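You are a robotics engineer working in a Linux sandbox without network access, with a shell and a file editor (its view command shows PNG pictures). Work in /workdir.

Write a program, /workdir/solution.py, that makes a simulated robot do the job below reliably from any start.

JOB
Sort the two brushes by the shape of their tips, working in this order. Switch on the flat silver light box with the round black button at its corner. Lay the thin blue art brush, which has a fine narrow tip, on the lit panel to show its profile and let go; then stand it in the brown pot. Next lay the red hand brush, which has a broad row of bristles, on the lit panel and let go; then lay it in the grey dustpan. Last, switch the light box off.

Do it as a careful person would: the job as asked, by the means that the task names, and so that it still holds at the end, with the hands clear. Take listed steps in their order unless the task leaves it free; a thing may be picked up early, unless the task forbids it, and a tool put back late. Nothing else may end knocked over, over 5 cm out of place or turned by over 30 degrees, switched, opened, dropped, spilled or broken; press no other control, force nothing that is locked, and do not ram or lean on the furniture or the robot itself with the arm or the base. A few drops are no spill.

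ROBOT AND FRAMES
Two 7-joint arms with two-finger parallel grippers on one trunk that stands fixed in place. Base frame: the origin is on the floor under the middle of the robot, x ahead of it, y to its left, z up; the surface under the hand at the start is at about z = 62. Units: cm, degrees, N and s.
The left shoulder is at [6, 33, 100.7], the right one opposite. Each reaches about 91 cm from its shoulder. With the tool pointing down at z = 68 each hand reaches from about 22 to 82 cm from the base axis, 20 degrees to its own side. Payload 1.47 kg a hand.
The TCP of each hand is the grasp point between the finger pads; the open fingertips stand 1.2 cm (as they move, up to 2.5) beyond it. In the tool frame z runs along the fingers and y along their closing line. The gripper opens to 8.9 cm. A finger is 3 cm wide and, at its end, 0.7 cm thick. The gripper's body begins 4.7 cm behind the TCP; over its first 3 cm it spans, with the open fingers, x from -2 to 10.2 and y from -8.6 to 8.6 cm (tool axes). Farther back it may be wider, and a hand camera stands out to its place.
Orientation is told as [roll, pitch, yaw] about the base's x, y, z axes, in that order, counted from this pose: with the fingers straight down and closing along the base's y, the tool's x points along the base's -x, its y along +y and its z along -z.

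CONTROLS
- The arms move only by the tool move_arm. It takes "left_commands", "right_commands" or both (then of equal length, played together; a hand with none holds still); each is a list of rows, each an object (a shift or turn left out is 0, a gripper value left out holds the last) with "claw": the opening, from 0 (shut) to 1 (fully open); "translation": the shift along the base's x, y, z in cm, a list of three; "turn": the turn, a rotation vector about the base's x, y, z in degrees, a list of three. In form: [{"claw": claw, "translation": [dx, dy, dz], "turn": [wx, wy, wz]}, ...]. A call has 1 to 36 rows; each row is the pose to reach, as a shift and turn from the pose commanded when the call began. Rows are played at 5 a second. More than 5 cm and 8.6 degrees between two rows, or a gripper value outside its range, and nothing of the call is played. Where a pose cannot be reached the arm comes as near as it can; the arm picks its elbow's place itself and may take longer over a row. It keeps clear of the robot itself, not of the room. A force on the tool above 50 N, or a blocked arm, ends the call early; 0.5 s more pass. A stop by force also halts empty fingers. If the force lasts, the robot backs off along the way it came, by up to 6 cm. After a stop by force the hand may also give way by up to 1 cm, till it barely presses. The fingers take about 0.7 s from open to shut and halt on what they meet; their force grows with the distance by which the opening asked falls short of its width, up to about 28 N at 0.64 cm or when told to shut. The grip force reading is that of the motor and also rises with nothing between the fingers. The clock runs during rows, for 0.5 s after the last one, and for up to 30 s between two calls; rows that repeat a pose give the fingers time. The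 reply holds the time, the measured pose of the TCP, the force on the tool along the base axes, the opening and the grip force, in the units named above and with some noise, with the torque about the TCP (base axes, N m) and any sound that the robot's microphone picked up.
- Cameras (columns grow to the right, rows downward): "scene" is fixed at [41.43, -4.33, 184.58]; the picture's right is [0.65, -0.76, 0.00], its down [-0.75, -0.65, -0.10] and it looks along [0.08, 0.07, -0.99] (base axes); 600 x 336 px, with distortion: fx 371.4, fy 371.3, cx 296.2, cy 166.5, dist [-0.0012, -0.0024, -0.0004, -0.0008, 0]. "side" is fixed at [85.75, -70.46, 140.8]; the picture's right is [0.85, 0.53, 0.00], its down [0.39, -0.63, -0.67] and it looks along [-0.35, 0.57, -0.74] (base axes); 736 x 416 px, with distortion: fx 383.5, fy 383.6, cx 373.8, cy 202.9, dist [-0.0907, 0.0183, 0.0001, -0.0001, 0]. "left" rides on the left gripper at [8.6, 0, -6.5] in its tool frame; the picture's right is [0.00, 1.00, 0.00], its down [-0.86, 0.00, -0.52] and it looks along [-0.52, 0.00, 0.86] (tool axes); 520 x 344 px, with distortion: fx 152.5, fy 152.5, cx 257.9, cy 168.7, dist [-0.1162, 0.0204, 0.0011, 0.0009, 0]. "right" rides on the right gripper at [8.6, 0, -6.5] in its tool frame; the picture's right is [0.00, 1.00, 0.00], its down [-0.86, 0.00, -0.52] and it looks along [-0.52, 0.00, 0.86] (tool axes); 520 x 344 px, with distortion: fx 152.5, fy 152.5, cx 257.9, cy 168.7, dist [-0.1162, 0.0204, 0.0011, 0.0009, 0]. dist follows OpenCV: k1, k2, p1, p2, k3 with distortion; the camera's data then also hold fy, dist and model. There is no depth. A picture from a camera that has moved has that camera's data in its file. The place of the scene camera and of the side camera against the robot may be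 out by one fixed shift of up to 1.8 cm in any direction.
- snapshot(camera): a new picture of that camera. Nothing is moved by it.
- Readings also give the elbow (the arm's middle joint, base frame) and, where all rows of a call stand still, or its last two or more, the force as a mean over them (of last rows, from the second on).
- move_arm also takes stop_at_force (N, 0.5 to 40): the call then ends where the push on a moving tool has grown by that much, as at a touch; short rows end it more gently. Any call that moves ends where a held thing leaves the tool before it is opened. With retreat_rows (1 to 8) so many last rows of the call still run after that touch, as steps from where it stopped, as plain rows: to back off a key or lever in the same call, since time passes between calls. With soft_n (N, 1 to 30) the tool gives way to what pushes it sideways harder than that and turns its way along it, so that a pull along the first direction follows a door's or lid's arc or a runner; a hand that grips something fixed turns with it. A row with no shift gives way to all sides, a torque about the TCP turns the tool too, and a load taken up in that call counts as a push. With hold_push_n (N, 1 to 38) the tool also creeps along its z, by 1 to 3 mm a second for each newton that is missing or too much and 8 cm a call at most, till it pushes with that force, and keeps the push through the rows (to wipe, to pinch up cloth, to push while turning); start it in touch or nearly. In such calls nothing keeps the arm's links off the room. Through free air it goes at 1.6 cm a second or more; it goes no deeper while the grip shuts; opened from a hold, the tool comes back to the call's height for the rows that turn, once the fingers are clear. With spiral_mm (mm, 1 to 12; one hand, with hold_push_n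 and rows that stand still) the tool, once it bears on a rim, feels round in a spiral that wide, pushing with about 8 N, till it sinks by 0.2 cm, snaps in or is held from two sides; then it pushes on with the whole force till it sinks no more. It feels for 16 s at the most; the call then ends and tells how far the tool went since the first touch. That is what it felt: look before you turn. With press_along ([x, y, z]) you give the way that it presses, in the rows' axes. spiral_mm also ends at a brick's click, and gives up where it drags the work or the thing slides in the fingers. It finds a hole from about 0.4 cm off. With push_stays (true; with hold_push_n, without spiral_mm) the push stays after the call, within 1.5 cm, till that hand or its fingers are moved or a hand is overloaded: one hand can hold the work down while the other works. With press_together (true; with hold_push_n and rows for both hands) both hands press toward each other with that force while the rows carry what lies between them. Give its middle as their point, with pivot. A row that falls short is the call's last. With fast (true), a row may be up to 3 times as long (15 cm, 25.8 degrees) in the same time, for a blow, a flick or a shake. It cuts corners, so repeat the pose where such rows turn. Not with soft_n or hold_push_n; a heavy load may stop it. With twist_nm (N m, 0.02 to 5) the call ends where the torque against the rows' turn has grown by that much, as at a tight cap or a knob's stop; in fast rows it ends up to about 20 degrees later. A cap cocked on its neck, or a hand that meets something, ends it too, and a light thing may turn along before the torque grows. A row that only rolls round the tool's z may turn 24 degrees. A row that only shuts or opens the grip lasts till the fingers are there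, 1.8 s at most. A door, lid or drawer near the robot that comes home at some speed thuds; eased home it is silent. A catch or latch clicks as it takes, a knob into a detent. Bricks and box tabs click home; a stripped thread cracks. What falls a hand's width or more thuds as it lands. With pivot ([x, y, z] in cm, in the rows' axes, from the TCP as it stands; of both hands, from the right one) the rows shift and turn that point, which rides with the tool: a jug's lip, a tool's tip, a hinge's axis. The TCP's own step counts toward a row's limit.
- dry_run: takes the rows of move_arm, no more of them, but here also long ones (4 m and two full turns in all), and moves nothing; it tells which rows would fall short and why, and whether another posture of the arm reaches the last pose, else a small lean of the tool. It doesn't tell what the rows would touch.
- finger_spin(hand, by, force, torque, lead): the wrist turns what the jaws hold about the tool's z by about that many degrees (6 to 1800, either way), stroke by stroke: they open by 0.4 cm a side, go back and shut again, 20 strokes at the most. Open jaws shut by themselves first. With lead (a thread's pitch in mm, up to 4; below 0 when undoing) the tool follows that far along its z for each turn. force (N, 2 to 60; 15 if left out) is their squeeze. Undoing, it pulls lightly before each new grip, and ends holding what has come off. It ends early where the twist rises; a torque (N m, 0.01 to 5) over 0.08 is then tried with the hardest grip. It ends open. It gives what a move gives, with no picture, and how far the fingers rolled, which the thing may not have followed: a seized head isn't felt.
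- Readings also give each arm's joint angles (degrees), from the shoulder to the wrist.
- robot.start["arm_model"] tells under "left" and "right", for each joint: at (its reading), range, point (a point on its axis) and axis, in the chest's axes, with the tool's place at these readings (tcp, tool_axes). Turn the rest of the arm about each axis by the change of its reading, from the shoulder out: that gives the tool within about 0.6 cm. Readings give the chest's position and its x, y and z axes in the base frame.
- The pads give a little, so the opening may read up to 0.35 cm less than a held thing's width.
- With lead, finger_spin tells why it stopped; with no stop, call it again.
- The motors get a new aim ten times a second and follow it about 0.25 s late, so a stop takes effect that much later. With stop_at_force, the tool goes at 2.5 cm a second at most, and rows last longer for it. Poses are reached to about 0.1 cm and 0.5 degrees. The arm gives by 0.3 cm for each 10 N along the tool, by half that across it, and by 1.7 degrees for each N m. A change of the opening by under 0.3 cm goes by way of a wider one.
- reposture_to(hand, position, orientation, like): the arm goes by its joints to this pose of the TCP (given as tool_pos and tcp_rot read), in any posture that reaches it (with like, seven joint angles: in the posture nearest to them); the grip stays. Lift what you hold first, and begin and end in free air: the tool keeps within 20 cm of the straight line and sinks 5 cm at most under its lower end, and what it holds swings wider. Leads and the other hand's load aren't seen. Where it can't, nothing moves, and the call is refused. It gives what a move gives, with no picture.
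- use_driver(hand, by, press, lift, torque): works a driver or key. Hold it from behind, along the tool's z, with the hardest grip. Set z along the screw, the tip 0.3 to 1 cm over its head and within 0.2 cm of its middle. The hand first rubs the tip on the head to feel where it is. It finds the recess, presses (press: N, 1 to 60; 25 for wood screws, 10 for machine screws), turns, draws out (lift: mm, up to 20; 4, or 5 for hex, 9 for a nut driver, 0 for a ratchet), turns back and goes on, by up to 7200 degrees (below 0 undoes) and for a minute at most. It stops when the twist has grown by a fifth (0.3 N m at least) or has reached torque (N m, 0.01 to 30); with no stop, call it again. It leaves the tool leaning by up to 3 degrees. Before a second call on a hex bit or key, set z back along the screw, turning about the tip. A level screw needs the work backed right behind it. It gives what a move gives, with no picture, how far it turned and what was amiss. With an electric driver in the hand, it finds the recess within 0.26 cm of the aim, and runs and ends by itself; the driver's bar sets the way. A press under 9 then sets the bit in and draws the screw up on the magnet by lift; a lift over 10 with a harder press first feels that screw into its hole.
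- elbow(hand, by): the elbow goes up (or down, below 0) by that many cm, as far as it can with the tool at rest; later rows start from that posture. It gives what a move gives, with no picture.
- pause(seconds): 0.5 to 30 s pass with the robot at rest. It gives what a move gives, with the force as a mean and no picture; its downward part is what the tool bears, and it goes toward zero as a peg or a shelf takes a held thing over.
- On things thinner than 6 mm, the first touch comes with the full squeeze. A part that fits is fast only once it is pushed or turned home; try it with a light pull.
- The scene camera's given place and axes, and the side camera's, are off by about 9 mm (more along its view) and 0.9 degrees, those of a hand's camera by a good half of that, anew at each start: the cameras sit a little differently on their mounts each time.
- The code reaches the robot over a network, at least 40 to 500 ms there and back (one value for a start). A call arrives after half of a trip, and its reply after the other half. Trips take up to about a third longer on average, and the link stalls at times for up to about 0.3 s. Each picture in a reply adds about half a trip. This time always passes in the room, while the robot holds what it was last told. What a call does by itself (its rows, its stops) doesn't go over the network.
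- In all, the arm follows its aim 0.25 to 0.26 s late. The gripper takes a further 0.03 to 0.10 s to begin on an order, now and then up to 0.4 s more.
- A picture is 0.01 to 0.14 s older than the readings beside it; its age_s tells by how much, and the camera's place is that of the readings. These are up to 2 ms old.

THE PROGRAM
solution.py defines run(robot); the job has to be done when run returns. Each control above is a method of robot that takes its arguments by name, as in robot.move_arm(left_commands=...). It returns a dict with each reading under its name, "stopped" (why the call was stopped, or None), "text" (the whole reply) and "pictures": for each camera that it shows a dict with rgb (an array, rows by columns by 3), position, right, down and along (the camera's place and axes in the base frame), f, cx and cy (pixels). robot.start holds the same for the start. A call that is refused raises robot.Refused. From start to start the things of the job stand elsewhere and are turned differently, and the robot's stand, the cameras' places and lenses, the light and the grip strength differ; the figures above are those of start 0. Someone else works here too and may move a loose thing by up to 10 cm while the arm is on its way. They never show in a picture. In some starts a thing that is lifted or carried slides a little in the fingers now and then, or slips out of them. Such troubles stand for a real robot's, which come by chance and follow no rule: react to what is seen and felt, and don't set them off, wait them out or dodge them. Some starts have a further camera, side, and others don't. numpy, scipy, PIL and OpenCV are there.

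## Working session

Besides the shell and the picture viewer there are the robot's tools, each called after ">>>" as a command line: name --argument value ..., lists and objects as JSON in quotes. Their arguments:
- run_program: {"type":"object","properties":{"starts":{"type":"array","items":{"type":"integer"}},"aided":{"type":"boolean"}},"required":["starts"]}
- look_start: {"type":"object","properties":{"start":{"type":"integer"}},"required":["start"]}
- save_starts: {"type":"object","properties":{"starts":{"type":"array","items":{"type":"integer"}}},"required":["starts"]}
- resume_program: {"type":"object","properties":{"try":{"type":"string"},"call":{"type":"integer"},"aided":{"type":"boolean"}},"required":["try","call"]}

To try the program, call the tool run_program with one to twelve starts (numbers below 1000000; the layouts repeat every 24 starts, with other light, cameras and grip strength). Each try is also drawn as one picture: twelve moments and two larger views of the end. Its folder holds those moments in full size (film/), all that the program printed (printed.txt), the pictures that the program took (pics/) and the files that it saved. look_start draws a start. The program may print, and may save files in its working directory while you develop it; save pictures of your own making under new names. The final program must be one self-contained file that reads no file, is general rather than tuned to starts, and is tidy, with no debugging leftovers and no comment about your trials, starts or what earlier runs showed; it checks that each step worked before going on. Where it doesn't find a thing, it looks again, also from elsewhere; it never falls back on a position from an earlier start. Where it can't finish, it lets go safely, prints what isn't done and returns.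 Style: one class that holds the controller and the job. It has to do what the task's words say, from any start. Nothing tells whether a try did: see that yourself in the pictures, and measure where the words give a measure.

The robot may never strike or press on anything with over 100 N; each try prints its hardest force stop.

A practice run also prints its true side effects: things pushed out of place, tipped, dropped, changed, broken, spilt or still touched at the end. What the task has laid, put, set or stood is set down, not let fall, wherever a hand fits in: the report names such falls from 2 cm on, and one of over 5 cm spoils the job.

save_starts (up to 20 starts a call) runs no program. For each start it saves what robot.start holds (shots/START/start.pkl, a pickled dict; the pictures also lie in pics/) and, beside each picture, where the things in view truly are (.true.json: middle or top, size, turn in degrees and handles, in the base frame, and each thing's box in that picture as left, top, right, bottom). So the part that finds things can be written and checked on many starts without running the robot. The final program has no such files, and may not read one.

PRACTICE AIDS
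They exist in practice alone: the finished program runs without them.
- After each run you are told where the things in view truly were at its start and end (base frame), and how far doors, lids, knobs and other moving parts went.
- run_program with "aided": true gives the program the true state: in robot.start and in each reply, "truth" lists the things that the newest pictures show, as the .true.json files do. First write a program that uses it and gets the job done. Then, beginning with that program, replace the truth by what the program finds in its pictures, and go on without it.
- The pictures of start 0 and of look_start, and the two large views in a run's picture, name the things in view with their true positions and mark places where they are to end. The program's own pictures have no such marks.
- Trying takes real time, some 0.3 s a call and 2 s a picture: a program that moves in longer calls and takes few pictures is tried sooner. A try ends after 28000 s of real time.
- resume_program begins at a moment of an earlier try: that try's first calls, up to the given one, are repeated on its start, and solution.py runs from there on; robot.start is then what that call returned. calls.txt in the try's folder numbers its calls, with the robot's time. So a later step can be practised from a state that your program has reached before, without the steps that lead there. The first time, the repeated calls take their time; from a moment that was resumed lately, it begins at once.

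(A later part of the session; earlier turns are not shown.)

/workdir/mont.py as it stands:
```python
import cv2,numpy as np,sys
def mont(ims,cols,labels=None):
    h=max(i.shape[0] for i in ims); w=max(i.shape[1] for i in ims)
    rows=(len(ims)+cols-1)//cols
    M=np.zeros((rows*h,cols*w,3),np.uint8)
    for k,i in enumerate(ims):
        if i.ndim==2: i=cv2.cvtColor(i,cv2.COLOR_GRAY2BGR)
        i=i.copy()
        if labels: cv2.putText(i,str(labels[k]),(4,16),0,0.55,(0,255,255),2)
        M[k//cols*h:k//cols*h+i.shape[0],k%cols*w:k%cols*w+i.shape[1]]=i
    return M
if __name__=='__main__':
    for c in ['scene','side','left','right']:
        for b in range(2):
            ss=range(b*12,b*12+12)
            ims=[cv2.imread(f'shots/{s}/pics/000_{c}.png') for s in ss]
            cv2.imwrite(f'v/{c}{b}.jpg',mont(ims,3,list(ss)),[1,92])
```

View /workdir/start0/pics/000_side.png

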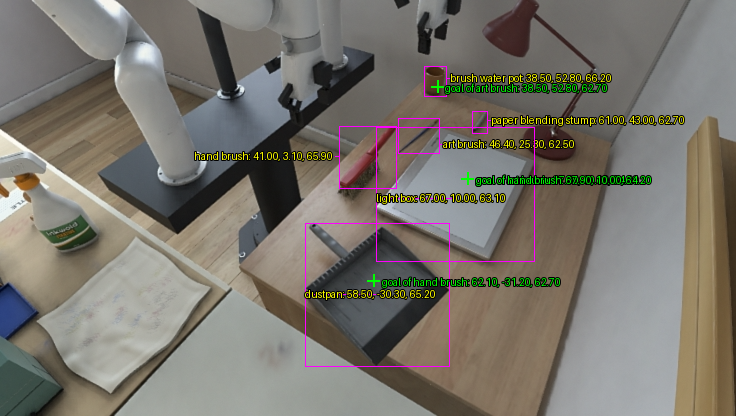

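```bash
cd /workdir; cat tab.py; python3 tab.py; ls runs runs/*; ls v
```

```text
import json,glob,pickle,sys,os
for s in sorted(int(d) for d in os.listdir('shots')):
    st=pickle.load(open(f'shots/{s}/start.pkl','rb'))
    T={}
    for f in glob.glob(f'shots/{s}/pics/*.true.json'):
        for t in json.load(open(f))['things']: T[t['name']]=t
    print('==',s,list(st['pictures']),st['left_tool_pos'],st['right_tool_pos'],st['left_tcp_rot'],st['right_tcp_rot'],st['chest position'],st['arm_model']['left']['point'][0])
    for n in sorted(T):
        t=T[n]
        print('   ',n,t.get('centre',t.get('top')),t.get('size'),t.get('yaw'),t.get('tilt'),t.get('foot_top_z'),t.get('handles'))
== 0 ['scene', 'right', 'left', 'side'] [49.88, 19.07, 97.55] [36.4, -14.45, 91.74] [0.0, 0.0, 0.0] [0.0, 0.0, 0.0] [0.0, -0.01, 100.72] [6.0, 33.0, 0.0]
    art brush [46.4, 25.3, 62.5] [22.5, 0.9, 1.0] 81.0 0 [62.0, 63.0] None
    brush water pot [38.5, 52.8, 66.2] [7.6, 7.4, 8.5] -123.0 0 [62.0, 70.5] None
    dustpan [58.5, -30.3, 65.2] [34.3, 24.5, 6.4] -13.0 0 [62.0, 68.4] [[46.9, -27.6, 66.9]]
    hand brush [41.0, 3.1, 65.9] [28.4, 3.6, 7.8] -90.0 0 [62.0, 69.8] [[41.0, 11.5, 68.3]]
    light box [67.0, 10.0, 63.1] [42.0, 32.0, 2.2] -90.0 0 [62.0, 64.2] None
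    light box power button [53.0, -6.5, 64.2] None None None None [[53.0, -6.5, 64.4]]
    light box top [67.9, 10.0, 64.2] [37.0, 25.2] -90.0 None None None
    paper blending stump [61.0, 43.0, 62.7] [14.5, 1.4, 1.4] -90.0 0 [62.0, 63.4] None
== 1 ['scene', 'right', 'left', 'side'] [46.67, 25.94, 95.53] [44.93, -11.12, 101.98] [0.0, 0.0, 0.0] [0.0, 0.0, 0.0] [0.01, -0.01, 100.69] [6.0, 33.0, 0.0]
    art brush [37.9, 30.8, 62.5] [22.5, 0.9, 1.0] 91.0 0 [62.0, 63.0] None
    brush water pot [52.1, 48.0, 66.2] [7.6, 7.4, 8.5] -77.0 0 [62.0, 70.5] None
    dustpan [66.6, -28.0, 65.2] [34.3, 24.5, 6.4] 11.0 0 [62.0, 68.4] [[55.0, -30.2, 66.9]]
    hand brush [46.0, 3.1, 65.9] [28.4, 3.6, 7.8] -90.0 0 [62.0, 69.8] [[46.0, 11.5, 68.3]]
    light box [72.0, 10.0, 63.1] [42.0, 32.0, 2.2] -90.0 0 [62.0, 64.2] None
    light box power button [58.0, -6.5, 64.2] None None None None [[58.0, -6.5, 64.4]]
    light box top [72.9, 10.0, 64.2] [37.0, 25.2] -90.0 None None None
    paper blending stump [66.0, 43.0, 62.7] [14.5, 1.4, 1.4] -90.0 0 [62.0, 63.4] None
== 2 ['scene', 'right', 'left', 'side'] [55.96, 21.12, 94.31] [56.96, -32.75, 96.71] [0.0, 0.0, 0.0] [0.0, 0.0, 0.0] [-0.01, -0.0, 100.69] [6.0, 33.0, 0.0]
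    art brush [51.3, 19.8, 62.5] [22.5, 0.9, 1.0] 71.0 0 [62.0, 63.0] None
    brush water pot [57.9, 43.4, 66.2] [7.6, 7.4, 8.5] 119.0 0 [62.0, 70.5] None
    desk lamp [85.5, 30.0, 84.8] [17.0, 37.4, 45.6] -65.0 0 [62.0, 107.6] None
    dustpan [60.9, -41.8, 65.2] [34.3, 24.5, 6.4] -7.0 0 [62.0, 68.4] [[49.1, -40.4, 66.9]]
    hand brush [51.0, -6.9, 65.9] [28.4, 3.6, 7.8] -90.0 0 [62.0, 69.8] [[51.0, 1.6, 68.3]]
    light box [77.0, 0.0, 63.1] [42.0, 32.0, 2.2] -90.0 0 [62.0, 64.2] None
    light box power button [63.0, -16.5, 64.2] None None None None [[63.0, -16.5, 64.4]]
    light box top [77.9, 0.0, 64.2] [37.0, 25.2] -90.0 None None None
    paper blending stump [71.0, 33.0, 62.7] [14.5, 1.4, 1.4] -90.0 0 [62.0, 63.4] None
== 3 ['scene', 'right', 'left', 'side'] [41.06, 21.38, 102.61] [44.33, -13.35, 100.58] [0.0, 0.0, 0.0] [0.0, 0.0, 0.0] [-0.01, 0.0, 100.68] [6.0, 33.0, 0.0]
    art brush [40.5, 13.6, 62.5] [22.5, 0.9, 1.0] -95.0 0 [62.0, 63.0] None
    brush water pot [53.4, 47.0, 66.2] [7.6, 7.4, 8.5] 163.0 0 [62.0, 70.5] None
    dustpan [62.4, -27.8, 65.2] [34.3, 24.5, 6.4] 0.0 0 [62.0, 68.4] [[50.6, -27.9, 66.9]]
    hand brush [46.0, 3.1, 65.9] [28.4, 3.6, 7.8] -90.0 0 [62.0, 69.8] [[46.0, 11.6, 68.3]]
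    light box power button [58.0, -6.5, 64.2] None None None None [[58.0, -6.5, 64.4]]
    light box top [72.9, 10.0, 64.2] [37.0, 25.2] -90.0 None None None
== 4 ['scene', 'right', 'left', 'side'] [46.09, 18.25, 98.22] [55.27, -21.95, 99.41] [0.0, 0.0, 0.0] [0.0, 0.0, 0.0] [-0.0, -0.01, 100.7] [6.0, 33.0, 0.0]
    art brush [47.8, 23.1, 62.5] [22.5, 0.9, 1.0] -43.0 0 [62.0, 63.0] None
    brush water pot [53.7, 37.9, 66.2] [7.6, 7.4, 8.5] -107.0 0 [62.0, 70.5] None
    dustpan [57.0, -34.6, 65.2] [34.3, 24.5, 6.4] 16.0 0 [62.0, 68.4] [[45.6, -37.9, 66.9]]
    hand brush [51.0, -1.9, 65.9] [28.4, 3.6, 7.8] -90.0 0 [62.0, 69.8] [[51.0, 6.5, 68.3]]
    light box top [77.9, 5.0, 64.2] [37.0, 25.2] -90.0 None None None
== 5 ['scene', 'right', 'left', 'side'] [48.82, 14.58, 96.21] [58.97, -28.43, 98.74] [0.0, 0.0, 0.0] [0.0, 0.0, 0.0] [0.0, 0.01, 100.7] [6.0, 33.0, 0.0]
    art brush [39.4, 19.4, 62.5] [22.5, 0.9, 1.0] -84.0 0 [62.0, 63.0] None
    brush water pot [42.5, 41.5, 66.2] [7.6, 7.4, 8.5] -96.0 0 [62.0, 70.5] None
    dustpan [76.8, -31.7, 65.2] [34.3, 24.5, 6.4] 174.0 0 [62.0, 68.4] [[88.6, -32.9, 66.9]]
    hand brush [45.9, -12.1, 65.9] [28.4, 3.6, 7.8] 112.0 0 [62.0, 69.8] [[49.1, -20.0, 68.3]]
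    light box [72.0, 10.0, 63.1] [42.0, 32.0, 2.2] -90.0 0 [62.0, 64.2] None
    light box power button [58.0, -6.5, 64.2] None None None None [[58.0, -6.5, 64.4]]
    light box top [72.9, 10.0, 64.2] [37.0, 25.2] -90.0 None None None
== 6 ['scene', 'right', 'left', 'side'] [43.36, 16.21, 101.06] [53.2, -21.68, 93.59] [0.0, 0.0, 0.0] [0.0, 0.0, 0.0] [-0.01, 0.01, 100.7] [6.0, 33.0, 0.0]
    art brush [50.8, 26.9, 62.5] [22.5, 0.9, 1.0] -1.0 0 [62.0, 63.0] None
    brush water pot [56.5, 40.5, 66.2] [7.6, 7.4, 8.5] -5.0 0 [62.0, 70.5] None
    dustpan [60.6, -40.3, 65.2] [34.3, 24.5, 6.4] 12.0 0 [62.0, 68.4] [[49.0, -42.8, 66.9]]
    hand brush [54.3, 4.4, 65.9] [28.4, 3.6, 7.8] -99.0 0 [62.0, 69.8] [[55.6, 12.8, 68.3]]
    light box [77.0, 0.0, 63.1] [42.0, 32.0, 2.2] -90.0 0 [62.0, 64.2] None
    light box power button [63.0, -16.5, 64.2] None None None None [[63.0, -16.5, 64.4]]
    light box top [77.9, 0.0, 64.2] [37.0, 25.2] -90.0 None None None
== 7 ['scene', 'right', 'left', 'side'] [42.21, 19.03, 102.6] [41.73, -19.98, 101.54] [0.0, 0.0, 0.0] [0.0, 0.0, 0.0] [-0.01, -0.01, 100.7] [6.0, 33.0, 0.0]
    art brush [44.1, 23.6, 62.5] [22.5, 0.9, 1.0] 47.0 0 [62.0, 63.0] None
    brush water pot [41.9, 38.5, 66.2] [7.6, 7.4, 8.5] -84.0 0 [62.0, 70.5] None
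    dustpan [73.1, -35.6, 65.2] [34.3, 24.5, 6.4] -2.0 0 [62.0, 68.4] [[61.3, -35.3, 66.9]]
    hand brush [46.0, -1.9, 65.9] [28.4, 3.6, 7.8] -90.0 0 [62.0, 69.8] [[46.0, 6.5, 68.3]]
    light box power button [58.0, -11.5, 64.2] None None None None [[58.0, -11.5, 64.4]]
    light box top [72.9, 5.0, 64.2] [37.0, 25.2] -90.0 None None None
== 8 ['scene', 'right', 'left', 'side'] [42.45, 18.46, 100.79] [50.84, -19.98, 99.2] [0.0, 0.0, 0.0] [0.0, 0.0, -0.1] [0.0, 0.02, 100.7] [6.0, 33.0, 0.0]
    art brush [48.5, 20.3, 62.5] [22.5, 0.9, 1.0] -52.0 0 [62.0, 63.0] None
    brush water pot [59.4, 37.4, 66.2] [7.6, 7.4, 8.5] -174.0 0 [62.0, 70.5] None
    dustpan [71.5, -26.9, 65.2] [34.3, 24.5, 6.4] -174.0 0 [62.0, 68.4] [[83.3, -25.8, 66.9]]
    hand brush [48.1, -6.8, 65.9] [28.4, 3.6, 7.8] -92.0 0 [62.0, 69.8] [[48.4, 1.6, 68.3]]
    light box top [77.9, 10.0, 64.2] [37.0, 25.2] -90.0 None None None
== 9 ['scene', 'right', 'left', 'side'] [60.86, 25.88, 91.64] [52.58, -25.24, 100.19] [0.0, 0.0, 0.0] [0.0, -0.1, -0.1] [0.02, 0.02, 100.7] [6.0, 33.0, 0.0]
    art brush [37.5, 4.2, 62.5] [22.5, 0.9, 1.0] 90.0 0 [62.0, 63.0] None
    brush water pot [50.9, 49.8, 66.2] [7.6, 7.4, 8.5] 131.0 0 [62.0, 70.5] None
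    desk lamp [80.5, 40.0, 84.8] [17.0, 37.4, 45.6] -65.0 0 [62.0, 107.6] None
    dustpan [81.6, -30.4, 65.2] [34.3, 24.5, 6.4] 162.0 0 [62.0, 68.4] [[92.9, -34.1, 66.9]]
    hand brush [46.0, 3.1, 65.9] [28.4, 3.6, 7.8] -90.0 0 [62.0, 69.8] [[46.0, 11.5, 68.3]]
    light box [72.0, 10.0, 63.1] [42.0, 32.0, 2.2] -90.0 0 [62.0, 64.2] None
    light box power button [58.0, -6.5, 64.2] None None None None [[58.0, -6.5, 64.4]]
    light box top [72.9, 10.0, 64.2] [37.0, 25.2] -90.0 None None None
    paper blending stump [66.0, 43.0, 62.7] [14.5, 1.4, 1.4] -90.0 0 [62.0, 63.4] None
    top plan chest drawer [65.5, 7.0, 53.2] None None None None [[33.6, 7.0, 54.5]]
== 10 ['scene', 'right', 'left', 'side'] [44.89, 28.88, 98.75] [36.11, -15.14, 92.39] [0.0, 0.0, 0.0] [0.0, 0.0, 0.0] [-0.02, 0.01, 100.69] [6.0, 33.0, 0.0]
    art brush [40.6, 29.9, 62.5] [22.5, 0.9, 1.0] -87.0 0 [62.0, 63.0] None
    brush water pot [41.9, 52.7, 66.2] [7.6, 7.4, 8.5] 157.0 0 [62.0, 70.5] None
    dustpan [64.2, -27.0, 65.2] [34.3, 24.5, 6.4] 0.0 0 [62.0, 68.4] [[52.3, -27.0, 66.9]]
    hand brush [46.0, 3.1, 65.9] [28.4, 3.6, 7.8] -90.0 0 [62.0, 69.8] [[46.0, 11.6, 68.3]]
    light box top [72.9, 10.0, 64.2] [37.0, 25.2] -90.0 None None None
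    paper blending stump [66.0, 43.0, 62.7] [14.5, 1.4, 1.4] -90.0 0 [62.0, 63.4] None
== 11 ['scene', 'right', 'left', 'side'] [46.06, 24.92, 101.3] [49.78, -22.91, 99.66] [0.0, 0.0, 0.0] [0.0, 0.0, 0.0] [-0.01, 0.0, 100.69] [6.0, 33.0, 0.0]
    art brush [51.7, 15.5, 62.5] [22.5, 0.9, 1.0] 87.0 0 [62.0, 63.0] None
    brush water pot [41.4, 53.3, 66.2] [7.6, 7.4, 8.5] -18.0 0 [62.0, 70.5] None
    dustpan [61.6, -30.8, 65.2] [34.3, 24.5, 6.4] -3.0 0 [62.0, 68.4] [[49.8, -30.1, 66.9]]
    hand brush [46.0, 3.1, 65.9] [28.4, 3.6, 7.8] -90.0 0 [62.0, 69.8] [[46.0, 11.5, 68.3]]
    light box power button [58.0, -6.5, 64.2] None None None None [[58.0, -6.5, 64.4]]
    light box top [72.9, 10.0, 64.2] [37.0, 25.2] -90.0 None None None
== 12 ['scene', 'right', 'left', 'side'] [44.82, 11.55, 98.6] [32.61, -21.7, 95.21] [0.0, 0.0, 0.0] [0.0, 0.0, 0.0] [0.01, 0.0, 100.71] [6.0, 33.0, 0.0]
    art brush [41.5, 6.3, 62.5] [22.5, 0.9, 1.0] -93.0 0 [62.0, 63.0] None
    brush water pot [48.2, 19.1, 66.2] [7.6, 7.4, 8.5] 80.0 0 [62.0, 70.5] None
    dustpan [67.2, -40.9, 65.2] [34.3, 24.5, 6.4] 0.0 0 [62.0, 68.4] [[55.3, -40.9, 66.9]]
    hand brush [46.0, -6.9, 65.9] [28.4, 3.6, 7.8] -90.0 0 [62.0, 69.8] [[46.0, 1.5, 68.3]]
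    light box power button [58.0, -16.5, 64.2] None None None None [[58.0, -16.5, 64.4]]
    light box top [72.9, 0.0, 64.2] [37.0, 25.2] -90.0 None None None
== 13 ['scene', 'right', 'left', 'side'] [47.49, 24.43, 94.23] [35.79, -15.9, 95.92] [0.0, 0.0, 0.0] [0.0, 0.0, 0.0] [0.01, -0.01, 100.71] [6.0, 33.0, 0.0]
    art brush [34.3, 25.5, 62.5] [22.5, 0.9, 1.0] -89.0 0 [62.0, 63.0] None
    brush water pot [47.0, 44.7, 66.2] [7.6, 7.4, 8.5] 112.0 0 [62.0, 70.5] None
    desk lamp [75.5, 35.0, 84.8] [17.0, 37.4, 45.6] -65.0 0 [62.0, 107.6] None
    dustpan [53.7, -31.9, 65.2] [34.3, 24.5, 6.4] 4.0 0 [62.0, 68.4] [[41.9, -32.6, 66.9]]
    hand brush [45.5, -0.1, 65.9] [28.4, 3.6, 7.8] -81.0 0 [62.0, 69.8] [[44.1, 8.3, 68.3]]
    light box [67.0, 5.0, 63.1] [42.0, 32.0, 2.2] -90.0 0 [62.0, 64.2] None
    light box power button [53.0, -11.5, 64.2] None None None None [[53.0, -11.5, 64.4]]
    light box top [67.9, 5.0, 64.2] [37.0, 25.2] -90.0 None None None
    paper blending stump [61.0, 38.0, 62.7] [14.5, 1.4, 1.4] -90.0 0 [62.0, 63.4] None
== 14 ['scene', 'right', 'left', 'side'] [49.95, 11.27, 94.21] [52.71, -25.48, 94.41] [0.0, 0.0, 0.0] [0.0, -0.1, -0.1] [-0.0, 0.02, 100.68] [6.0, 33.0, 0.0]
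    art brush [37.8, 21.8, 62.5] [22.5, 0.9, 1.0] -135.0 0 [62.0, 63.0] None
    brush water pot [42.2, 38.3, 66.2] [7.6, 7.4, 8.5] -36.0 0 [62.0, 70.5] None
    desk lamp [75.5, 30.0, 84.8] [17.0, 37.4, 45.6] -65.0 0 [62.0, 107.6] None
    dustpan [65.1, -37.2, 65.2] [34.3, 24.5, 6.4] -6.0 0 [62.0, 68.4] [[53.4, -35.8, 66.9]]
    hand brush [36.2, -18.7, 65.9] [28.4, 3.6, 7.8] 80.0 0 [62.0, 69.8] [[34.7, -27.0, 68.3]]
    light box [67.0, 0.0, 63.1] [42.0, 32.0, 2.2] -90.0 0 [62.0, 64.2] None
    light box power button [53.0, -16.5, 64.2] None None None None [[53.0, -16.5, 64.4]]
    light box top [67.9, 0.0, 64.2] [37.0, 25.2] -90.0 None None None
    paper blending stump [61.0, 33.0, 62.7] [14.5, 1.4, 1.4] -90.0 0 [62.0, 63.4] None
    top plan chest drawer [60.5, -3.0, 53.2] None None None None [[28.6, -3.0, 54.5]]
== 15 ['scene', 'right', 'left', 'side'] [45.46, -8.6, 100.48] [6.84, -73.05, 102.61] [0.0, 0.0, 0.0] [0.0, 0.0, 0.0] [-0.0, -0.01, 100.7] [6.0, 33.0, 0.0]
    art brush [37.8, -15.8, 62.5] [22.5, 0.9, 1.0] -129.0 0 [62.0, 63.0] None
    brush water pot [69.9, -6.9, 66.2] [7.6, 7.4, 8.5] 50.0 0 [62.0, 70.5] None
    cotton rag [-23.3, -77.7, 80.3] None None None None None
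    dustpan [33.4, -80.6, 65.2] [34.3, 24.5, 6.4] -50.0 0 [62.0, 68.4] [[25.8, -71.6, 66.9]]
    hand brush [31.2, -33.9, 65.9] [28.4, 3.6, 7.8] -135.0 0 [62.0, 69.8] [[37.2, -27.9, 68.3]]
    light box power button [32.9, -49.1, 64.2] None None None None [[32.9, -49.1, 64.4]]
    light box top [55.1, -48.0, 64.2] [37.0, 25.2] -135.0 None None None
== 16 ['scene', 'right', 'left', 'side'] [50.23, 20.17, 92.44] [53.8, -27.77, 97.2] [0.0, 0.0, 0.0] [0.0, -0.1, -0.1] [-0.0, 0.02, 100.71] [6.0, 33.0, 0.0]
    art brush [35.8, 24.6, 62.5] [22.5, 0.9, 1.0] -121.0 0 [62.0, 63.0] None
    brush water pot [48.4, 38.0, 66.2] [7.6, 7.4, 8.5] 19.0 0 [62.0, 70.5] None
    desk lamp [75.5, 30.0, 84.8] [17.0, 37.4, 45.6] -65.0 0 [62.0, 107.6] None
    desk lamp switch [84.0, 28.8, 64.2] None None None None [[84.0, 28.8, 64.5]]
    dustpan [59.2, -37.0, 65.2] [34.3, 24.5, 6.4] 0.0 0 [62.0, 68.4] [[47.3, -37.0, 66.9]]
    hand brush [37.7, -4.0, 65.9] [28.4, 3.6, 7.8] -99.0 0 [62.0, 69.8] [[39.0, 4.4, 68.3]]
    light box [67.0, 0.0, 63.1] [42.0, 32.0, 2.2] -90.0 0 [62.0, 64.2] None
    light box power button [53.0, -16.5, 64.2] None None None None [[53.0, -16.5, 64.4]]
    light box top [67.9, 0.0, 64.2] [37.0, 25.2] -90.0 None None None
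    paper blending stump [61.0, 33.0, 62.7] [14.5, 1.4, 1.4] -90.0 0 [62.0, 63.4] None
== 17 ['scene', 'right', 'left', 'side'] [44.8, 11.65, 99.55] [56.8, -30.47, 96.83] [0.0, 0.0, 0.0] [0.0, -0.1, -0.1] [0.0, 0.01, 100.69] [6.0, 33.0, 0.0]
    art brush [51.8, 14.1, 62.5] [22.5, 0.9, 1.0] -101.0 0 [62.0, 63.0] None
    brush water pot [45.9, 32.6, 66.2] [7.6, 7.4, 8.5] 96.0 0 [62.0, 70.5] None
    dustpan [64.2, -37.0, 65.2] [34.3, 24.5, 6.4] 0.0 0 [62.0, 68.4] [[52.3, -37.0, 66.9]]
    hand brush [41.8, -4.6, 65.9] [28.4, 3.6, 7.8] -86.0 0 [62.0, 69.8] [[41.1, 3.9, 68.3]]
    light box power button [58.0, -16.5, 64.2] None None None None [[58.0, -16.5, 64.4]]
    light box top [72.9, 0.0, 64.2] [37.0, 25.2] -90.0 None None None
== 18 ['scene', 'right', 'left', 'side'] [43.13, 16.78, 100.16] [42.28, -18.75, 101.36] [0.0, 0.0, 0.0] [0.0, 0.0, 0.0] [-0.0, 0.01, 100.71] [6.0, 33.0, 0.0]
    art brush [44.8, 5.4, 62.5] [22.5, 0.9, 1.0] 87.0 0 [62.0, 63.0] None
    brush water pot [46.4, 39.3, 66.2] [7.6, 7.4, 8.5] 12.0 0 [62.0, 70.5] None
    dustpan [69.2, -37.0, 65.2] [34.3, 24.5, 6.4] 0.0 0 [62.0, 68.4] [[57.3, -37.0, 66.9]]
    hand brush [51.0, -6.9, 65.9] [28.4, 3.6, 7.8] -90.0 0 [62.0, 69.8] [[51.0, 1.5, 68.3]]
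    light box power button [63.0, -16.5, 64.2] None None None None [[63.0, -16.5, 64.4]]
    light box top [77.9, 0.0, 64.2] [37.0, 25.2] -90.0 None None None
== 19 ['scene', 'right', 'left', 'side'] [50.17, 18.32, 91.68] [59.96, -27.81, 92.74] [0.0, 0.0, 0.0] [0.0, 0.0, 0.0] [-0.01, 0.01, 100.7] [6.0, 33.0, 0.0]
< truncated lines 168-400 >
..., -0.01, 100.71] [6.0, 33.0, 0.0]
    art brush [38.0, 20.0, 62.5] [22.5, 0.9, 1.0] -90.0 0 [62.0, 63.0] None
    brush water pot [43.1, 45.0, 66.2] [7.6, 7.4, 8.5] 151.0 0 [62.0, 70.5] None
    desk lamp [75.5, 35.0, 84.8] [17.0, 37.4, 45.6] -65.0 0 [62.0, 107.6] None
    dustpan [49.6, -37.4, 65.2] [34.3, 24.5, 6.4] 179.0 0 [62.0, 68.4] [[61.4, -37.5, 66.9]]
    hand brush [46.9, 12.7, 65.9] [28.4, 3.6, 7.8] -93.0 0 [62.0, 69.8] [[47.3, 21.1, 68.3]]
    light box [67.0, 5.0, 63.1] [42.0, 32.0, 2.2] -90.0 0 [62.0, 64.2] None
    light box power button [53.0, -11.5, 64.2] None None None None [[53.0, -11.5, 64.4]]
    light box top [67.9, 5.0, 64.2] [37.0, 25.2] -90.0 None None None
    paper blending stump [61.0, 38.0, 62.7] [14.5, 1.4, 1.4] -90.0 0 [62.0, 63.4] None
== 46 ['scene', 'right', 'left', 'side'] [49.02, 10.79, 95.64] [58.8, -26.01, 96.64] [0.0, 0.0, 0.0] [0.0, 0.0, 0.0] [-0.01, 0.01, 100.73] [6.0, 33.0, 0.0]
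    art brush [44.6, 10.5, 62.5] [22.5, 0.9, 1.0] 84.0 0 [62.0, 63.0] None
    brush water pot [52.5, 38.0, 66.2] [7.6, 7.4, 8.5] -135.0 0 [62.0, 70.5] None
    dustpan [81.9, -33.8, 65.2] [34.3, 24.5, 6.4] -173.0 0 [62.0, 68.4] [[93.7, -32.3, 66.9]]
    hand brush [51.5, -18.8, 65.9] [28.4, 3.6, 7.8] -102.0 0 [62.0, 69.8] [[53.3, -10.5, 68.3]]
    light box [77.0, 5.0, 63.1] [42.0, 32.0, 2.2] -90.0 0 [62.0, 64.2] None
    light box power button [63.0, -11.5, 64.2] None None None None [[63.0, -11.5, 64.4]]
    light box top [77.9, 5.0, 64.2] [37.0, 25.2] -90.0 None None None
== 47 ['scene', 'right', 'left', 'side'] [46.9, 25.58, 98.68] [44.73, -11.91, 99.14] [0.0, -0.1, 0.0] [0.0, 0.0, 0.0] [0.0, -0.01, 100.7] [6.0, 33.0, 0.0]
    art brush [43.0, 25.0, 62.5] [22.5, 0.9, 1.0] -90.0 0 [62.0, 63.0] None
    brush water pot [45.9, 52.1, 66.2] [7.6, 7.4, 8.5] 82.0 0 [62.0, 70.5] None
    dustpan [63.2, -32.4, 65.2] [34.3, 24.5, 6.4] 1.0 0 [62.0, 68.4] [[51.3, -32.5, 66.9]]
    hand brush [46.0, 3.1, 65.9] [28.4, 3.6, 7.8] -90.0 0 [62.0, 69.8] [[46.0, 11.5, 68.3]]
    light box top [72.9, 10.0, 64.2] [37.0, 25.2] -90.0 None None None
    paper blending stump [66.0, 43.0, 62.7] [14.5, 1.4, 1.4] -90.0 0 [62.0, 63.4] None
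== 48 ['scene', 'right', 'left', 'side'] [40.76, 21.93, 102.59] [57.61, -15.79, 92.12] [0.0, 0.0, 0.0] [0.0, 0.0, 0.0] [-0.01, 0.01, 100.69] [6.0, 33.0, 0.0]
    art brush [46.4, 25.3, 62.5] [22.5, 0.9, 1.0] 81.0 0 [62.0, 63.0] None
    brush water pot [38.5, 52.8, 66.2] [7.6, 7.4, 8.5] -123.0 0 [62.0, 70.5] None
    dustpan [58.5, -30.3, 65.2] [34.3, 24.5, 6.4] -13.0 0 [62.0, 68.4] [[46.9, -27.6, 66.9]]
    hand brush [41.0, 3.1, 65.9] [28.4, 3.6, 7.8] -90.0 0 [62.0, 69.8] [[41.0, 11.5, 68.3]]
    light box [67.0, 10.0, 63.1] [42.0, 32.0, 2.2] -90.0 0 [62.0, 64.2] None
    light box power button [53.0, -6.5, 64.2] None None None None [[53.0, -6.5, 64.4]]
    light box top [67.9, 10.0, 64.2] [37.0, 25.2] -90.0 None None None
== 49 ['scene', 'right', 'left', 'side'] [45.7, 22.78, 96.75] [51.84, -12.73, 92.0] [0.0, 0.0, 0.0] [0.0, 0.0, 0.0] [0.01, -0.0, 100.7] [6.0, 33.0, 0.0]
    art brush [37.9, 30.8, 62.5] [22.5, 0.9, 1.0] 91.0 0 [62.0, 63.0] None
    brush water pot [52.1, 48.0, 66.2] [7.6, 7.4, 8.5] -77.0 0 [62.0, 70.5] None
    dustpan [66.6, -28.0, 65.2] [34.3, 24.5, 6.4] 11.0 0 [62.0, 68.4] [[55.0, -30.2, 66.9]]
    hand brush [46.0, 3.1, 65.9] [28.4, 3.6, 7.8] -90.0 0 [62.0, 69.8] [[46.0, 11.5, 68.3]]
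    light box [72.0, 10.0, 63.1] [42.0, 32.0, 2.2] -90.0 0 [62.0, 64.2] None
    light box power button [58.0, -6.5, 64.2] None None None None [[58.0, -6.5, 64.4]]
    light box top [72.9, 10.0, 64.2] [37.0, 25.2] -90.0 None None None
    paper blending stump [66.0, 43.0, 62.7] [14.5, 1.4, 1.4] -90.0 0 [62.0, 63.4] None
== 50 ['scene', 'right', 'left', 'side'] [42.82, 17.56, 102.61] [42.58, -18.17, 101.47] [0.0, 0.0, 0.0] [0.0, 0.0, 0.0] [0.02, 0.01, 100.7] [6.0, 33.0, 0.0]
    art brush [51.3, 19.8, 62.5] [22.5, 0.9, 1.0] 71.0 0 [62.0, 63.0] None
    brush water pot [57.9, 43.4, 66.2] [7.6, 7.4, 8.5] 119.0 0 [62.0, 70.5] None
    dustpan [60.8, -41.8, 65.2] [34.3, 24.5, 6.4] -7.0 0 [62.0, 68.4] [[49.1, -40.5, 66.9]]
    hand brush [51.0, -6.9, 65.9] [28.4, 3.6, 7.8] -90.0 0 [62.0, 69.8] [[51.0, 1.5, 68.3]]
    light box power button [63.0, -16.5, 64.2] None None None None [[63.0, -16.5, 64.4]]
    light box top [77.9, 0.0, 64.2] [37.0, 25.2] -90.0 None None None
== 51 ['scene', 'right', 'left', 'side'] [48.09, 23.27, 101.08] [43.44, -15.96, 99.21] [0.0, -0.1, 0.0] [0.0, 0.0, 0.0] [0.01, -0.0, 100.69] [6.0, 33.0, 0.0]
    art brush [40.5, 13.6, 62.5] [22.5, 0.9, 1.0] -95.0 0 [62.0, 63.0] None
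    brush water pot [53.4, 47.0, 66.2] [7.6, 7.4, 8.5] 163.0 0 [62.0, 70.5] None
    dustpan [62.4, -27.8, 65.2] [34.3, 24.5, 6.4] 0.0 0 [62.0, 68.4] [[50.5, -27.9, 66.9]]
    hand brush [46.0, 3.1, 65.9] [28.4, 3.6, 7.8] -90.0 0 [62.0, 69.8] [[46.0, 11.5, 68.3]]
    light box power button [58.0, -6.5, 64.2] None None None None [[58.0, -6.5, 64.4]]
    light box top [72.9, 10.0, 64.2] [37.0, 25.2] -90.0 None None None
== 52 ['scene', 'right', 'left', 'side'] [54.71, 20.36, 97.89] [42.91, -17.33, 101.39] [0.0, -0.1, 0.0] [0.0, 0.0, 0.0] [0.0, -0.0, 100.71] [6.0, 33.0, 0.0]
    art brush [47.8, 23.1, 62.5] [22.5, 0.9, 1.0] -43.0 0 [62.0, 63.0] None
    brush water pot [53.7, 37.9, 66.2] [7.6, 7.4, 8.5] -107.0 0 [62.0, 70.5] None
    dustpan [57.0, -34.6, 65.2] [34.3, 24.5, 6.4] 16.0 0 [62.0, 68.4] [[45.6, -37.9, 66.9]]
    hand brush [51.0, -1.9, 65.9] [28.4, 3.6, 7.8] -90.0 0 [62.0, 69.8] [[51.0, 6.5, 68.3]]
    light box [77.0, 5.0, 63.1] [42.0, 32.0, 2.2] -90.0 0 [62.0, 64.2] None
    light box power button [63.0, -11.5, 64.2] None None None None [[63.0, -11.5, 64.4]]
    light box top [77.9, 5.0, 64.2] [37.0, 25.2] -90.0 None None None
    paper blending stump [71.0, 38.0, 62.7] [14.5, 1.4, 1.4] -90.0 0 [62.0, 63.4] None
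== 53 ['scene', 'right', 'left', 'side'] [47.92, 23.57, 97.78] [43.21, -16.58, 100.77] [0.0, 0.0, 0.0] [0.0, 0.0, 0.0] [0.01, 0.0, 100.68] [6.0, 33.0, 0.0]
    art brush [39.4, 19.4, 62.5] [22.5, 0.9, 1.0] -84.0 0 [62.0, 63.0] None
    brush water pot [42.5, 41.5, 66.2] [7.6, 7.4, 8.5] -96.0 0 [62.0, 70.5] None
    dustpan [76.8, -31.7, 65.2] [34.3, 24.5, 6.4] 174.0 0 [62.0, 68.4] [[88.6, -32.9, 66.9]]
    hand brush [45.9, -12.1, 65.9] [28.4, 3.6, 7.8] 112.0 0 [62.0, 69.8] [[49.1, -20.0, 68.3]]
    light box [72.0, 10.0, 63.1] [42.0, 32.0, 2.2] -90.0 0 [62.0, 64.2] None
    light box top [72.9, 10.0, 64.2] [37.0, 25.2] -90.0 None None None
    paper blending stump [66.0, 43.0, 62.7] [14.5, 1.4, 1.4] -90.0 0 [62.0, 63.4] None
== 54 ['scene', 'right', 'left', 'side'] [47.01, 14.45, 96.42] [41.2, -21.04, 102.63] [0.0, 0.0, 0.0] [0.0, 0.0, 0.0] [-0.01, 0.0, 100.7] [6.0, 33.0, 0.0]
    art brush [50.8, 26.9, 62.5] [22.5, 0.9, 1.0] -1.0 0 [62.0, 63.0] None
    brush water pot [56.5, 40.5, 66.2] [7.6, 7.4, 8.5] -5.0 0 [62.0, 70.5] None
    dustpan [60.6, -40.3, 65.2] [34.3, 24.5, 6.4] 12.0 0 [62.0, 68.4] [[49.0, -42.8, 66.9]]
    hand brush [54.3, 4.4, 65.9] [28.4, 3.6, 7.8] -99.0 0 [62.0, 69.8] [[55.6, 12.8, 68.3]]
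    light box top [77.9, 0.0, 64.2] [37.0, 25.2] -90.0 None None None
== 55 ['scene', 'right', 'left', 'side'] [54.26, 16.44, 91.97] [35.67, -16.16, 96.64] [0.0, 0.0, 0.0] [0.0, 0.0, 0.0] [-0.01, -0.0, 100.7] [6.0, 33.0, 0.0]
    art brush [44.1, 23.6, 62.5] [22.5, 0.9, 1.0] 47.0 0 [62.0, 63.0] None
    brush water pot [41.9, 38.5, 66.2] [7.6, 7.4, 8.5] -84.0 0 [62.0, 70.5] None
    desk lamp [80.5, 35.0, 84.8] [17.0, 37.4, 45.6] -65.0 0 [62.0, 107.6] None
    dustpan [73.1, -35.6, 65.2] [34.3, 24.5, 6.4] -2.0 0 [62.0, 68.4] [[61.3, -35.2, 66.9]]
    hand brush [46.0, -1.9, 65.9] [28.4, 3.6, 7.8] -90.0 0 [62.0, 69.8] [[46.0, 6.6, 68.3]]
    light box [72.0, 5.0, 63.1] [42.0, 32.0, 2.2] -90.0 0 [62.0, 64.2] None
    light box power button [58.0, -11.5, 64.2] None None None None [[58.0, -11.5, 64.4]]
    light box top [72.9, 5.0, 64.2] [37.0, 25.2] -90.0 None None None
    paper blending stump [66.0, 38.0, 62.7] [14.5, 1.4, 1.4] -90.0 0 [62.0, 63.4] None
    top plan chest drawer [65.5, 2.0, 53.2] None None None None [[33.6, 2.0, 54.5]]
== 56 ['scene', 'right', 'left', 'side'] [41.14, 21.17, 102.61] [46.28, -22.97, 99.18] [0.0, 0.0, 0.0] [0.0, 0.0, -0.1] [0.02, -0.0, 100.7] [6.0, 33.0, 0.0]
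    art brush [48.5, 20.3, 62.5] [22.5, 0.9, 1.0] -52.0 0 [62.0, 63.0] None
    brush water pot [59.4, 37.4, 66.2] [7.6, 7.4, 8.5] -174.0 0 [62.0, 70.5] None
    dustpan [71.5, -26.9, 65.2] [34.3, 24.5, 6.4] -174.0 0 [62.0, 68.4] [[83.3, -25.8, 66.9]]
    hand brush [48.1, -6.8, 65.9] [28.4, 3.6, 7.8] -92.0 0 [62.0, 69.8] [[48.4, 1.6, 68.3]]
    light box top [77.9, 10.0, 64.2] [37.0, 25.2] -90.0 None None None
== 57 ['scene', 'right', 'left', 'side'] [43.3, 16.39, 102.12] [53.2, -19.32, 91.89] [0.0, 0.0, 0.0] [0.0, 0.0, 0.0] [0.01, 0.02, 100.7] [6.0, 33.0, 0.0]
    art brush [37.5, 4.2, 62.5] [22.5, 0.9, 1.0] 90.0 0 [62.0, 63.0] None
    brush water pot [50.9, 49.8, 66.2] [7.6, 7.4, 8.5] 131.0 0 [62.0, 70.5] None
    dustpan [81.6, -30.4, 65.2] [34.3, 24.5, 6.4] 162.0 0 [62.0, 68.4] [[92.9, -34.1, 66.9]]
    hand brush [46.0, 3.1, 65.9] [28.4, 3.6, 7.8] -90.0 0 [62.0, 69.8] [[46.0, 11.5, 68.3]]
    light box power button [58.0, -6.5, 64.2] None None None None [[58.0, -6.5, 64.4]]
    light box top [72.9, 10.0, 64.2] [37.0, 25.2] -90.0 None None None
== 58 ['scene', 'right', 'left', 'side'] [58.28, 28.26, 100.57] [51.63, -13.42, 95.96] [0.0, -0.1, 0.0] [0.0, 0.0, 0.0] [-0.0, -0.01, 100.69] [6.0, 33.0, 0.0]
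    art brush [40.6, 29.9, 62.5] [22.5, 0.9, 1.0] -87.0 0 [62.0, 63.0] None
    brush water pot [41.9, 52.7, 66.2] [7.6, 7.4, 8.5] 157.0 0 [62.0, 70.5] None
    desk lamp [80.5, 40.0, 84.8] [17.0, 37.4, 45.6] -65.0 0 [62.0, 107.6] None
    dustpan [64.2, -27.0, 65.2] [34.3, 24.5, 6.4] 0.0 0 [62.0, 68.4] [[52.3, -27.0, 66.9]]
    hand brush [46.0, 3.1, 65.9] [28.4, 3.6, 7.8] -90.0 0 [62.0, 69.8] [[46.0, 11.5, 68.3]]
    light box [72.0, 10.0, 63.1] [42.0, 32.0, 2.2] -90.0 0 [62.0, 64.2] None
    light box power button [58.0, -6.5, 64.2] None None None None [[58.0, -6.5, 64.4]]
    light box top [72.9, 10.0, 64.2] [37.0, 25.2] -90.0 None None None
    paper blending stump [66.0, 43.0, 62.7] [14.5, 1.4, 1.4] -90.0 0 [62.0, 63.4] None
== 59 ['scene', 'right', 'left', 'side'] [46.43, 24.35, 96.68] [60.65, -20.19, 93.55] [0.0, 0.0, 0.0] [0.0, 0.0, 0.0] [-0.01, -0.0, 100.68] [6.0, 33.0, 0.0]
    art brush [51.7, 15.5, 62.5] [22.5, 0.9, 1.0] 87.0 0 [62.0, 63.0] None
    brush water pot [41.4, 53.3, 66.2] [7.6, 7.4, 8.5] -18.0 0 [62.0, 70.5] None
    dustpan [61.6, -30.8, 65.2] [34.3, 24.5, 6.4] -3.0 0 [62.0, 68.4] [[49.8, -30.1, 66.9]]
    hand brush [46.0, 3.1, 65.9] [28.4, 3.6, 7.8] -90.0 0 [62.0, 69.8] [[46.0, 11.5, 68.3]]
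    light box [72.0, 10.0, 63.1] [42.0, 32.0, 2.2] -90.0 0 [62.0, 64.2] None
    light box power button [58.0, -6.5, 64.2] None None None None [[58.0, -6.5, 64.4]]
    light box top [72.9, 10.0, 64.2] [37.0, 25.2] -90.0 None None None
    paper blending stump [66.0, 43.0, 62.7] [14.5, 1.4, 1.4] -90.0 0 [62.0, 63.4] None
== 60 ['scene', 'right', 'left', 'side'] [52.5, 9.41, 93.63] [55.97, -34.22, 100.31] [0.0, 0.0, 0.0] [0.0, 0.0, 0.0] [-0.01, -0.0, 100.7] [6.0, 33.0, 0.0]
    art brush [41.5, 6.3, 62.5] [22.5, 0.9, 1.0] -93.0 0 [62.0, 63.0] None
    brush water pot [48.2, 19.1, 66.2] [7.6, 7.4, 8.5] 80.0 0 [62.0, 70.5] None
    desk lamp [80.5, 30.0, 84.8] [17.0, 37.4, 45.6] -65.0 0 [62.0, 107.6] None
    dustpan [67.2, -40.9, 65.2] [34.3, 24.5, 6.4] 0.0 0 [62.0, 68.4] [[55.3, -40.9, 66.9]]
    hand brush [46.0, -6.9, 65.9] [28.4, 3.6, 7.8] -90.0 0 [62.0, 69.8] [[46.0, 1.5, 68.3]]
    light box [72.0, 0.0, 63.1] [42.0, 32.0, 2.2] -90.0 0 [62.0, 64.2] None
    light box power button [58.0, -16.5, 64.2] None None None None [[58.0, -16.5, 64.4]]
    light box top [72.9, 0.0, 64.2] [37.0, 25.2] -90.0 None None None
    paper blending stump [66.0, 33.0, 62.7] [14.5, 1.4, 1.4] -90.0 0 [62.0, 63.4] None
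    top plan chest drawer [65.5, -3.0, 53.2] None None None None [[33.6, -3.0, 54.5]]
== 61 ['scene', 'right', 'left', 'side'] [49.47, 20.09, 93.44] [53.5, -17.72, 94.81] [0.0, 0.0, 0.0] [0.0, 0.0, 0.0] [-0.0, 0.01, 100.71] [6.0, 33.0, 0.0]
    art brush [34.3, 25.5, 62.5] [22.5, 0.9, 1.0] -89.0 0 [62.0, 63.0] None
    brush water pot [47.0, 44.7, 66.2] [7.6, 7.4, 8.5] 112.0 0 [62.0, 70.5] None
    desk lamp [75.5, 35.0, 84.8] [17.0, 37.4, 45.6] -65.0 0 [62.0, 107.6] None
    dustpan [53.7, -31.9, 65.2] [34.3, 24.5, 6.4] 4.0 0 [62.0, 68.4] [[41.9, -32.6, 66.9]]
    hand brush [45.5, -0.1, 65.9] [28.4, 3.6, 7.8] -81.0 0 [62.0, 69.8] [[44.2, 8.3, 68.3]]
    light box [67.0, 5.0, 63.1] [42.0, 32.0, 2.2] -90.0 0 [62.0, 64.2] None
    light box power button [53.0, -11.5, 64.2] None None None None [[53.0, -11.5, 64.4]]
    light box top [67.9, 5.0, 64.2] [37.0, 25.2] -90.0 None None None
    paper blending stump [61.0, 38.0, 62.7] [14.5, 1.4, 1.4] -90.0 0 [62.0, 63.4] None
== 62 ['scene', 'right', 'left', 'side'] [52.62, 15.42, 94.91] [49.29, -29.16, 102.49] [0.0, 0.0, 0.0] [0.0, 0.0, 0.0] [-0.0, 0.01, 100.69] [6.0, 33.0, 0.0]
    art brush [37.8, 21.8, 62.5] [22.5, 0.9, 1.0] -135.0 0 [62.0, 63.0] None
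    brush water pot [42.2, 38.3, 66.2] [7.6, 7.4, 8.5] -36.0 0 [62.0, 70.5] None
    desk lamp [75.5, 30.0, 84.8] [17.0, 37.4, 45.6] -65.0 0 [62.0, 107.6] None
    dustpan [65.1, -37.2, 65.2] [34.3, 24.5, 6.4] -6.0 0 [62.0, 68.4] [[53.4, -35.8, 66.9]]
    hand brush [36.2, -18.7, 65.9] [28.4, 3.6, 7.8] 80.0 0 [62.0, 69.8] [[34.7, -27.0, 68.3]]
    light box [67.0, 0.0, 63.1] [42.0, 32.0, 2.2] -90.0 0 [62.0, 64.2] None
    light box power button [53.0, -16.5, 64.2] None None None None [[53.0, -16.5, 64.4]]
    light box top [67.9, 0.0, 64.2] [37.0, 25.2] -90.0 None None None
    paper blending stump [61.0, 33.0, 62.7] [14.5, 1.4, 1.4] -90.0 0 [62.0, 63.4] None
== 63 ['scene', 'right', 'left', 'side'] [46.25, -1.21, 98.67] [33.92, -51.72, 91.61] [0.0, 0.0, 0.0] [0.0, 0.0, 0.0] [-0.01, -0.0, 100.71] [6.0, 33.0, 0.0]
    art brush [37.8, -15.8, 62.5] [22.5, 0.9, 1.0] -129.0 0 [62.0, 63.0] None
    brush water pot [69.9, -6.8, 66.2] [7.6, 7.4, 8.5] 50.0 0 [62.0, 70.5] None
    dustpan [33.4, -80.6, 65.2] [34.3, 24.5, 6.4] -50.0 0 [62.0, 68.4] [[25.8, -71.6, 66.9]]
    hand brush [31.2, -33.9, 65.9] [28.4, 3.6, 7.8] -135.0 0 [62.0, 69.8] [[37.2, -27.9, 68.3]]
    light box [54.5, -47.4, 63.1] [42.0, 32.0, 2.2] -135.0 0 [62.0, 64.2] None
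    light box power button [32.9, -49.1, 64.2] None None None None [[32.9, -49.1, 64.4]]
    light box top [55.1, -48.0, 64.2] [37.0, 25.2] -135.0 None None None
    top plan chest drawer [47.8, -44.9, 53.2] None None None None [[25.2, -22.3, 54.5]]
runs:
003_start0
004_start1

runs/003_start0:
calls.txt
film
film.png
pics
printed.txt
solution.py

runs/004_start1:
calls.txt
film
film.png
pics
printed.txt
solution.py
a.jpg
b.jpg
left0.jpg
left1.jpg
right0.jpg
right1.jpg
scene0.jpg
scene1.jpg
side0.jpg
side1.jpg
```

```bash
cd /workdir; python3 -c "
import cv2
from mont import mont
ss=[0,2,9,13,15,20]
ims=[]
for s in ss:
    for c in ['scene','left']:
        ims.append(cv2.imread(f'shots/{s}/pics/000_{c}.png'))
cv2.imwrite('v/a.jpg',mont(ims,4,[s for s in ss for c in 'ab']),[1,90])
"; ls runs/003_start0/pics runs/004_start1/pics | head -70 | tr '\n' ' '
```

```text
runs/003_start0/pics: 000_left.json 000_left.png 000_right.json 000_right.png 000_scene.json 000_scene.png 000_side.json 000_side.png 004_right.json 004_right.png 010_scene.json 010_scene.png 011_right.json 011_right.png 012_left.json 012_left.png  runs/004_start1/pics: 000_left.json 000_left.png 000_right.json 000_right.png 000_scene.json 000_scene.png 000_side.json 000_side.png 002_right.json 002_right.png 004_right.json 004_right.png 007_right.json 007_right.png 010_right.json 010_right.png 012_right.json 012_right.png 015_right.json 015_right.png 017_right.json 017_right.png 019_right.json 019_right.png 022_right.json 022_right.png 025_right.json 025_right.png 029_left.json 029_left.png 032_left.json 032_left.png 034_left.json 034_left.png 036_left.json 036_left.png 040_left.json 040_left.png 041_side.json 041_side.png 042_scene.json 042_scene.png 
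```

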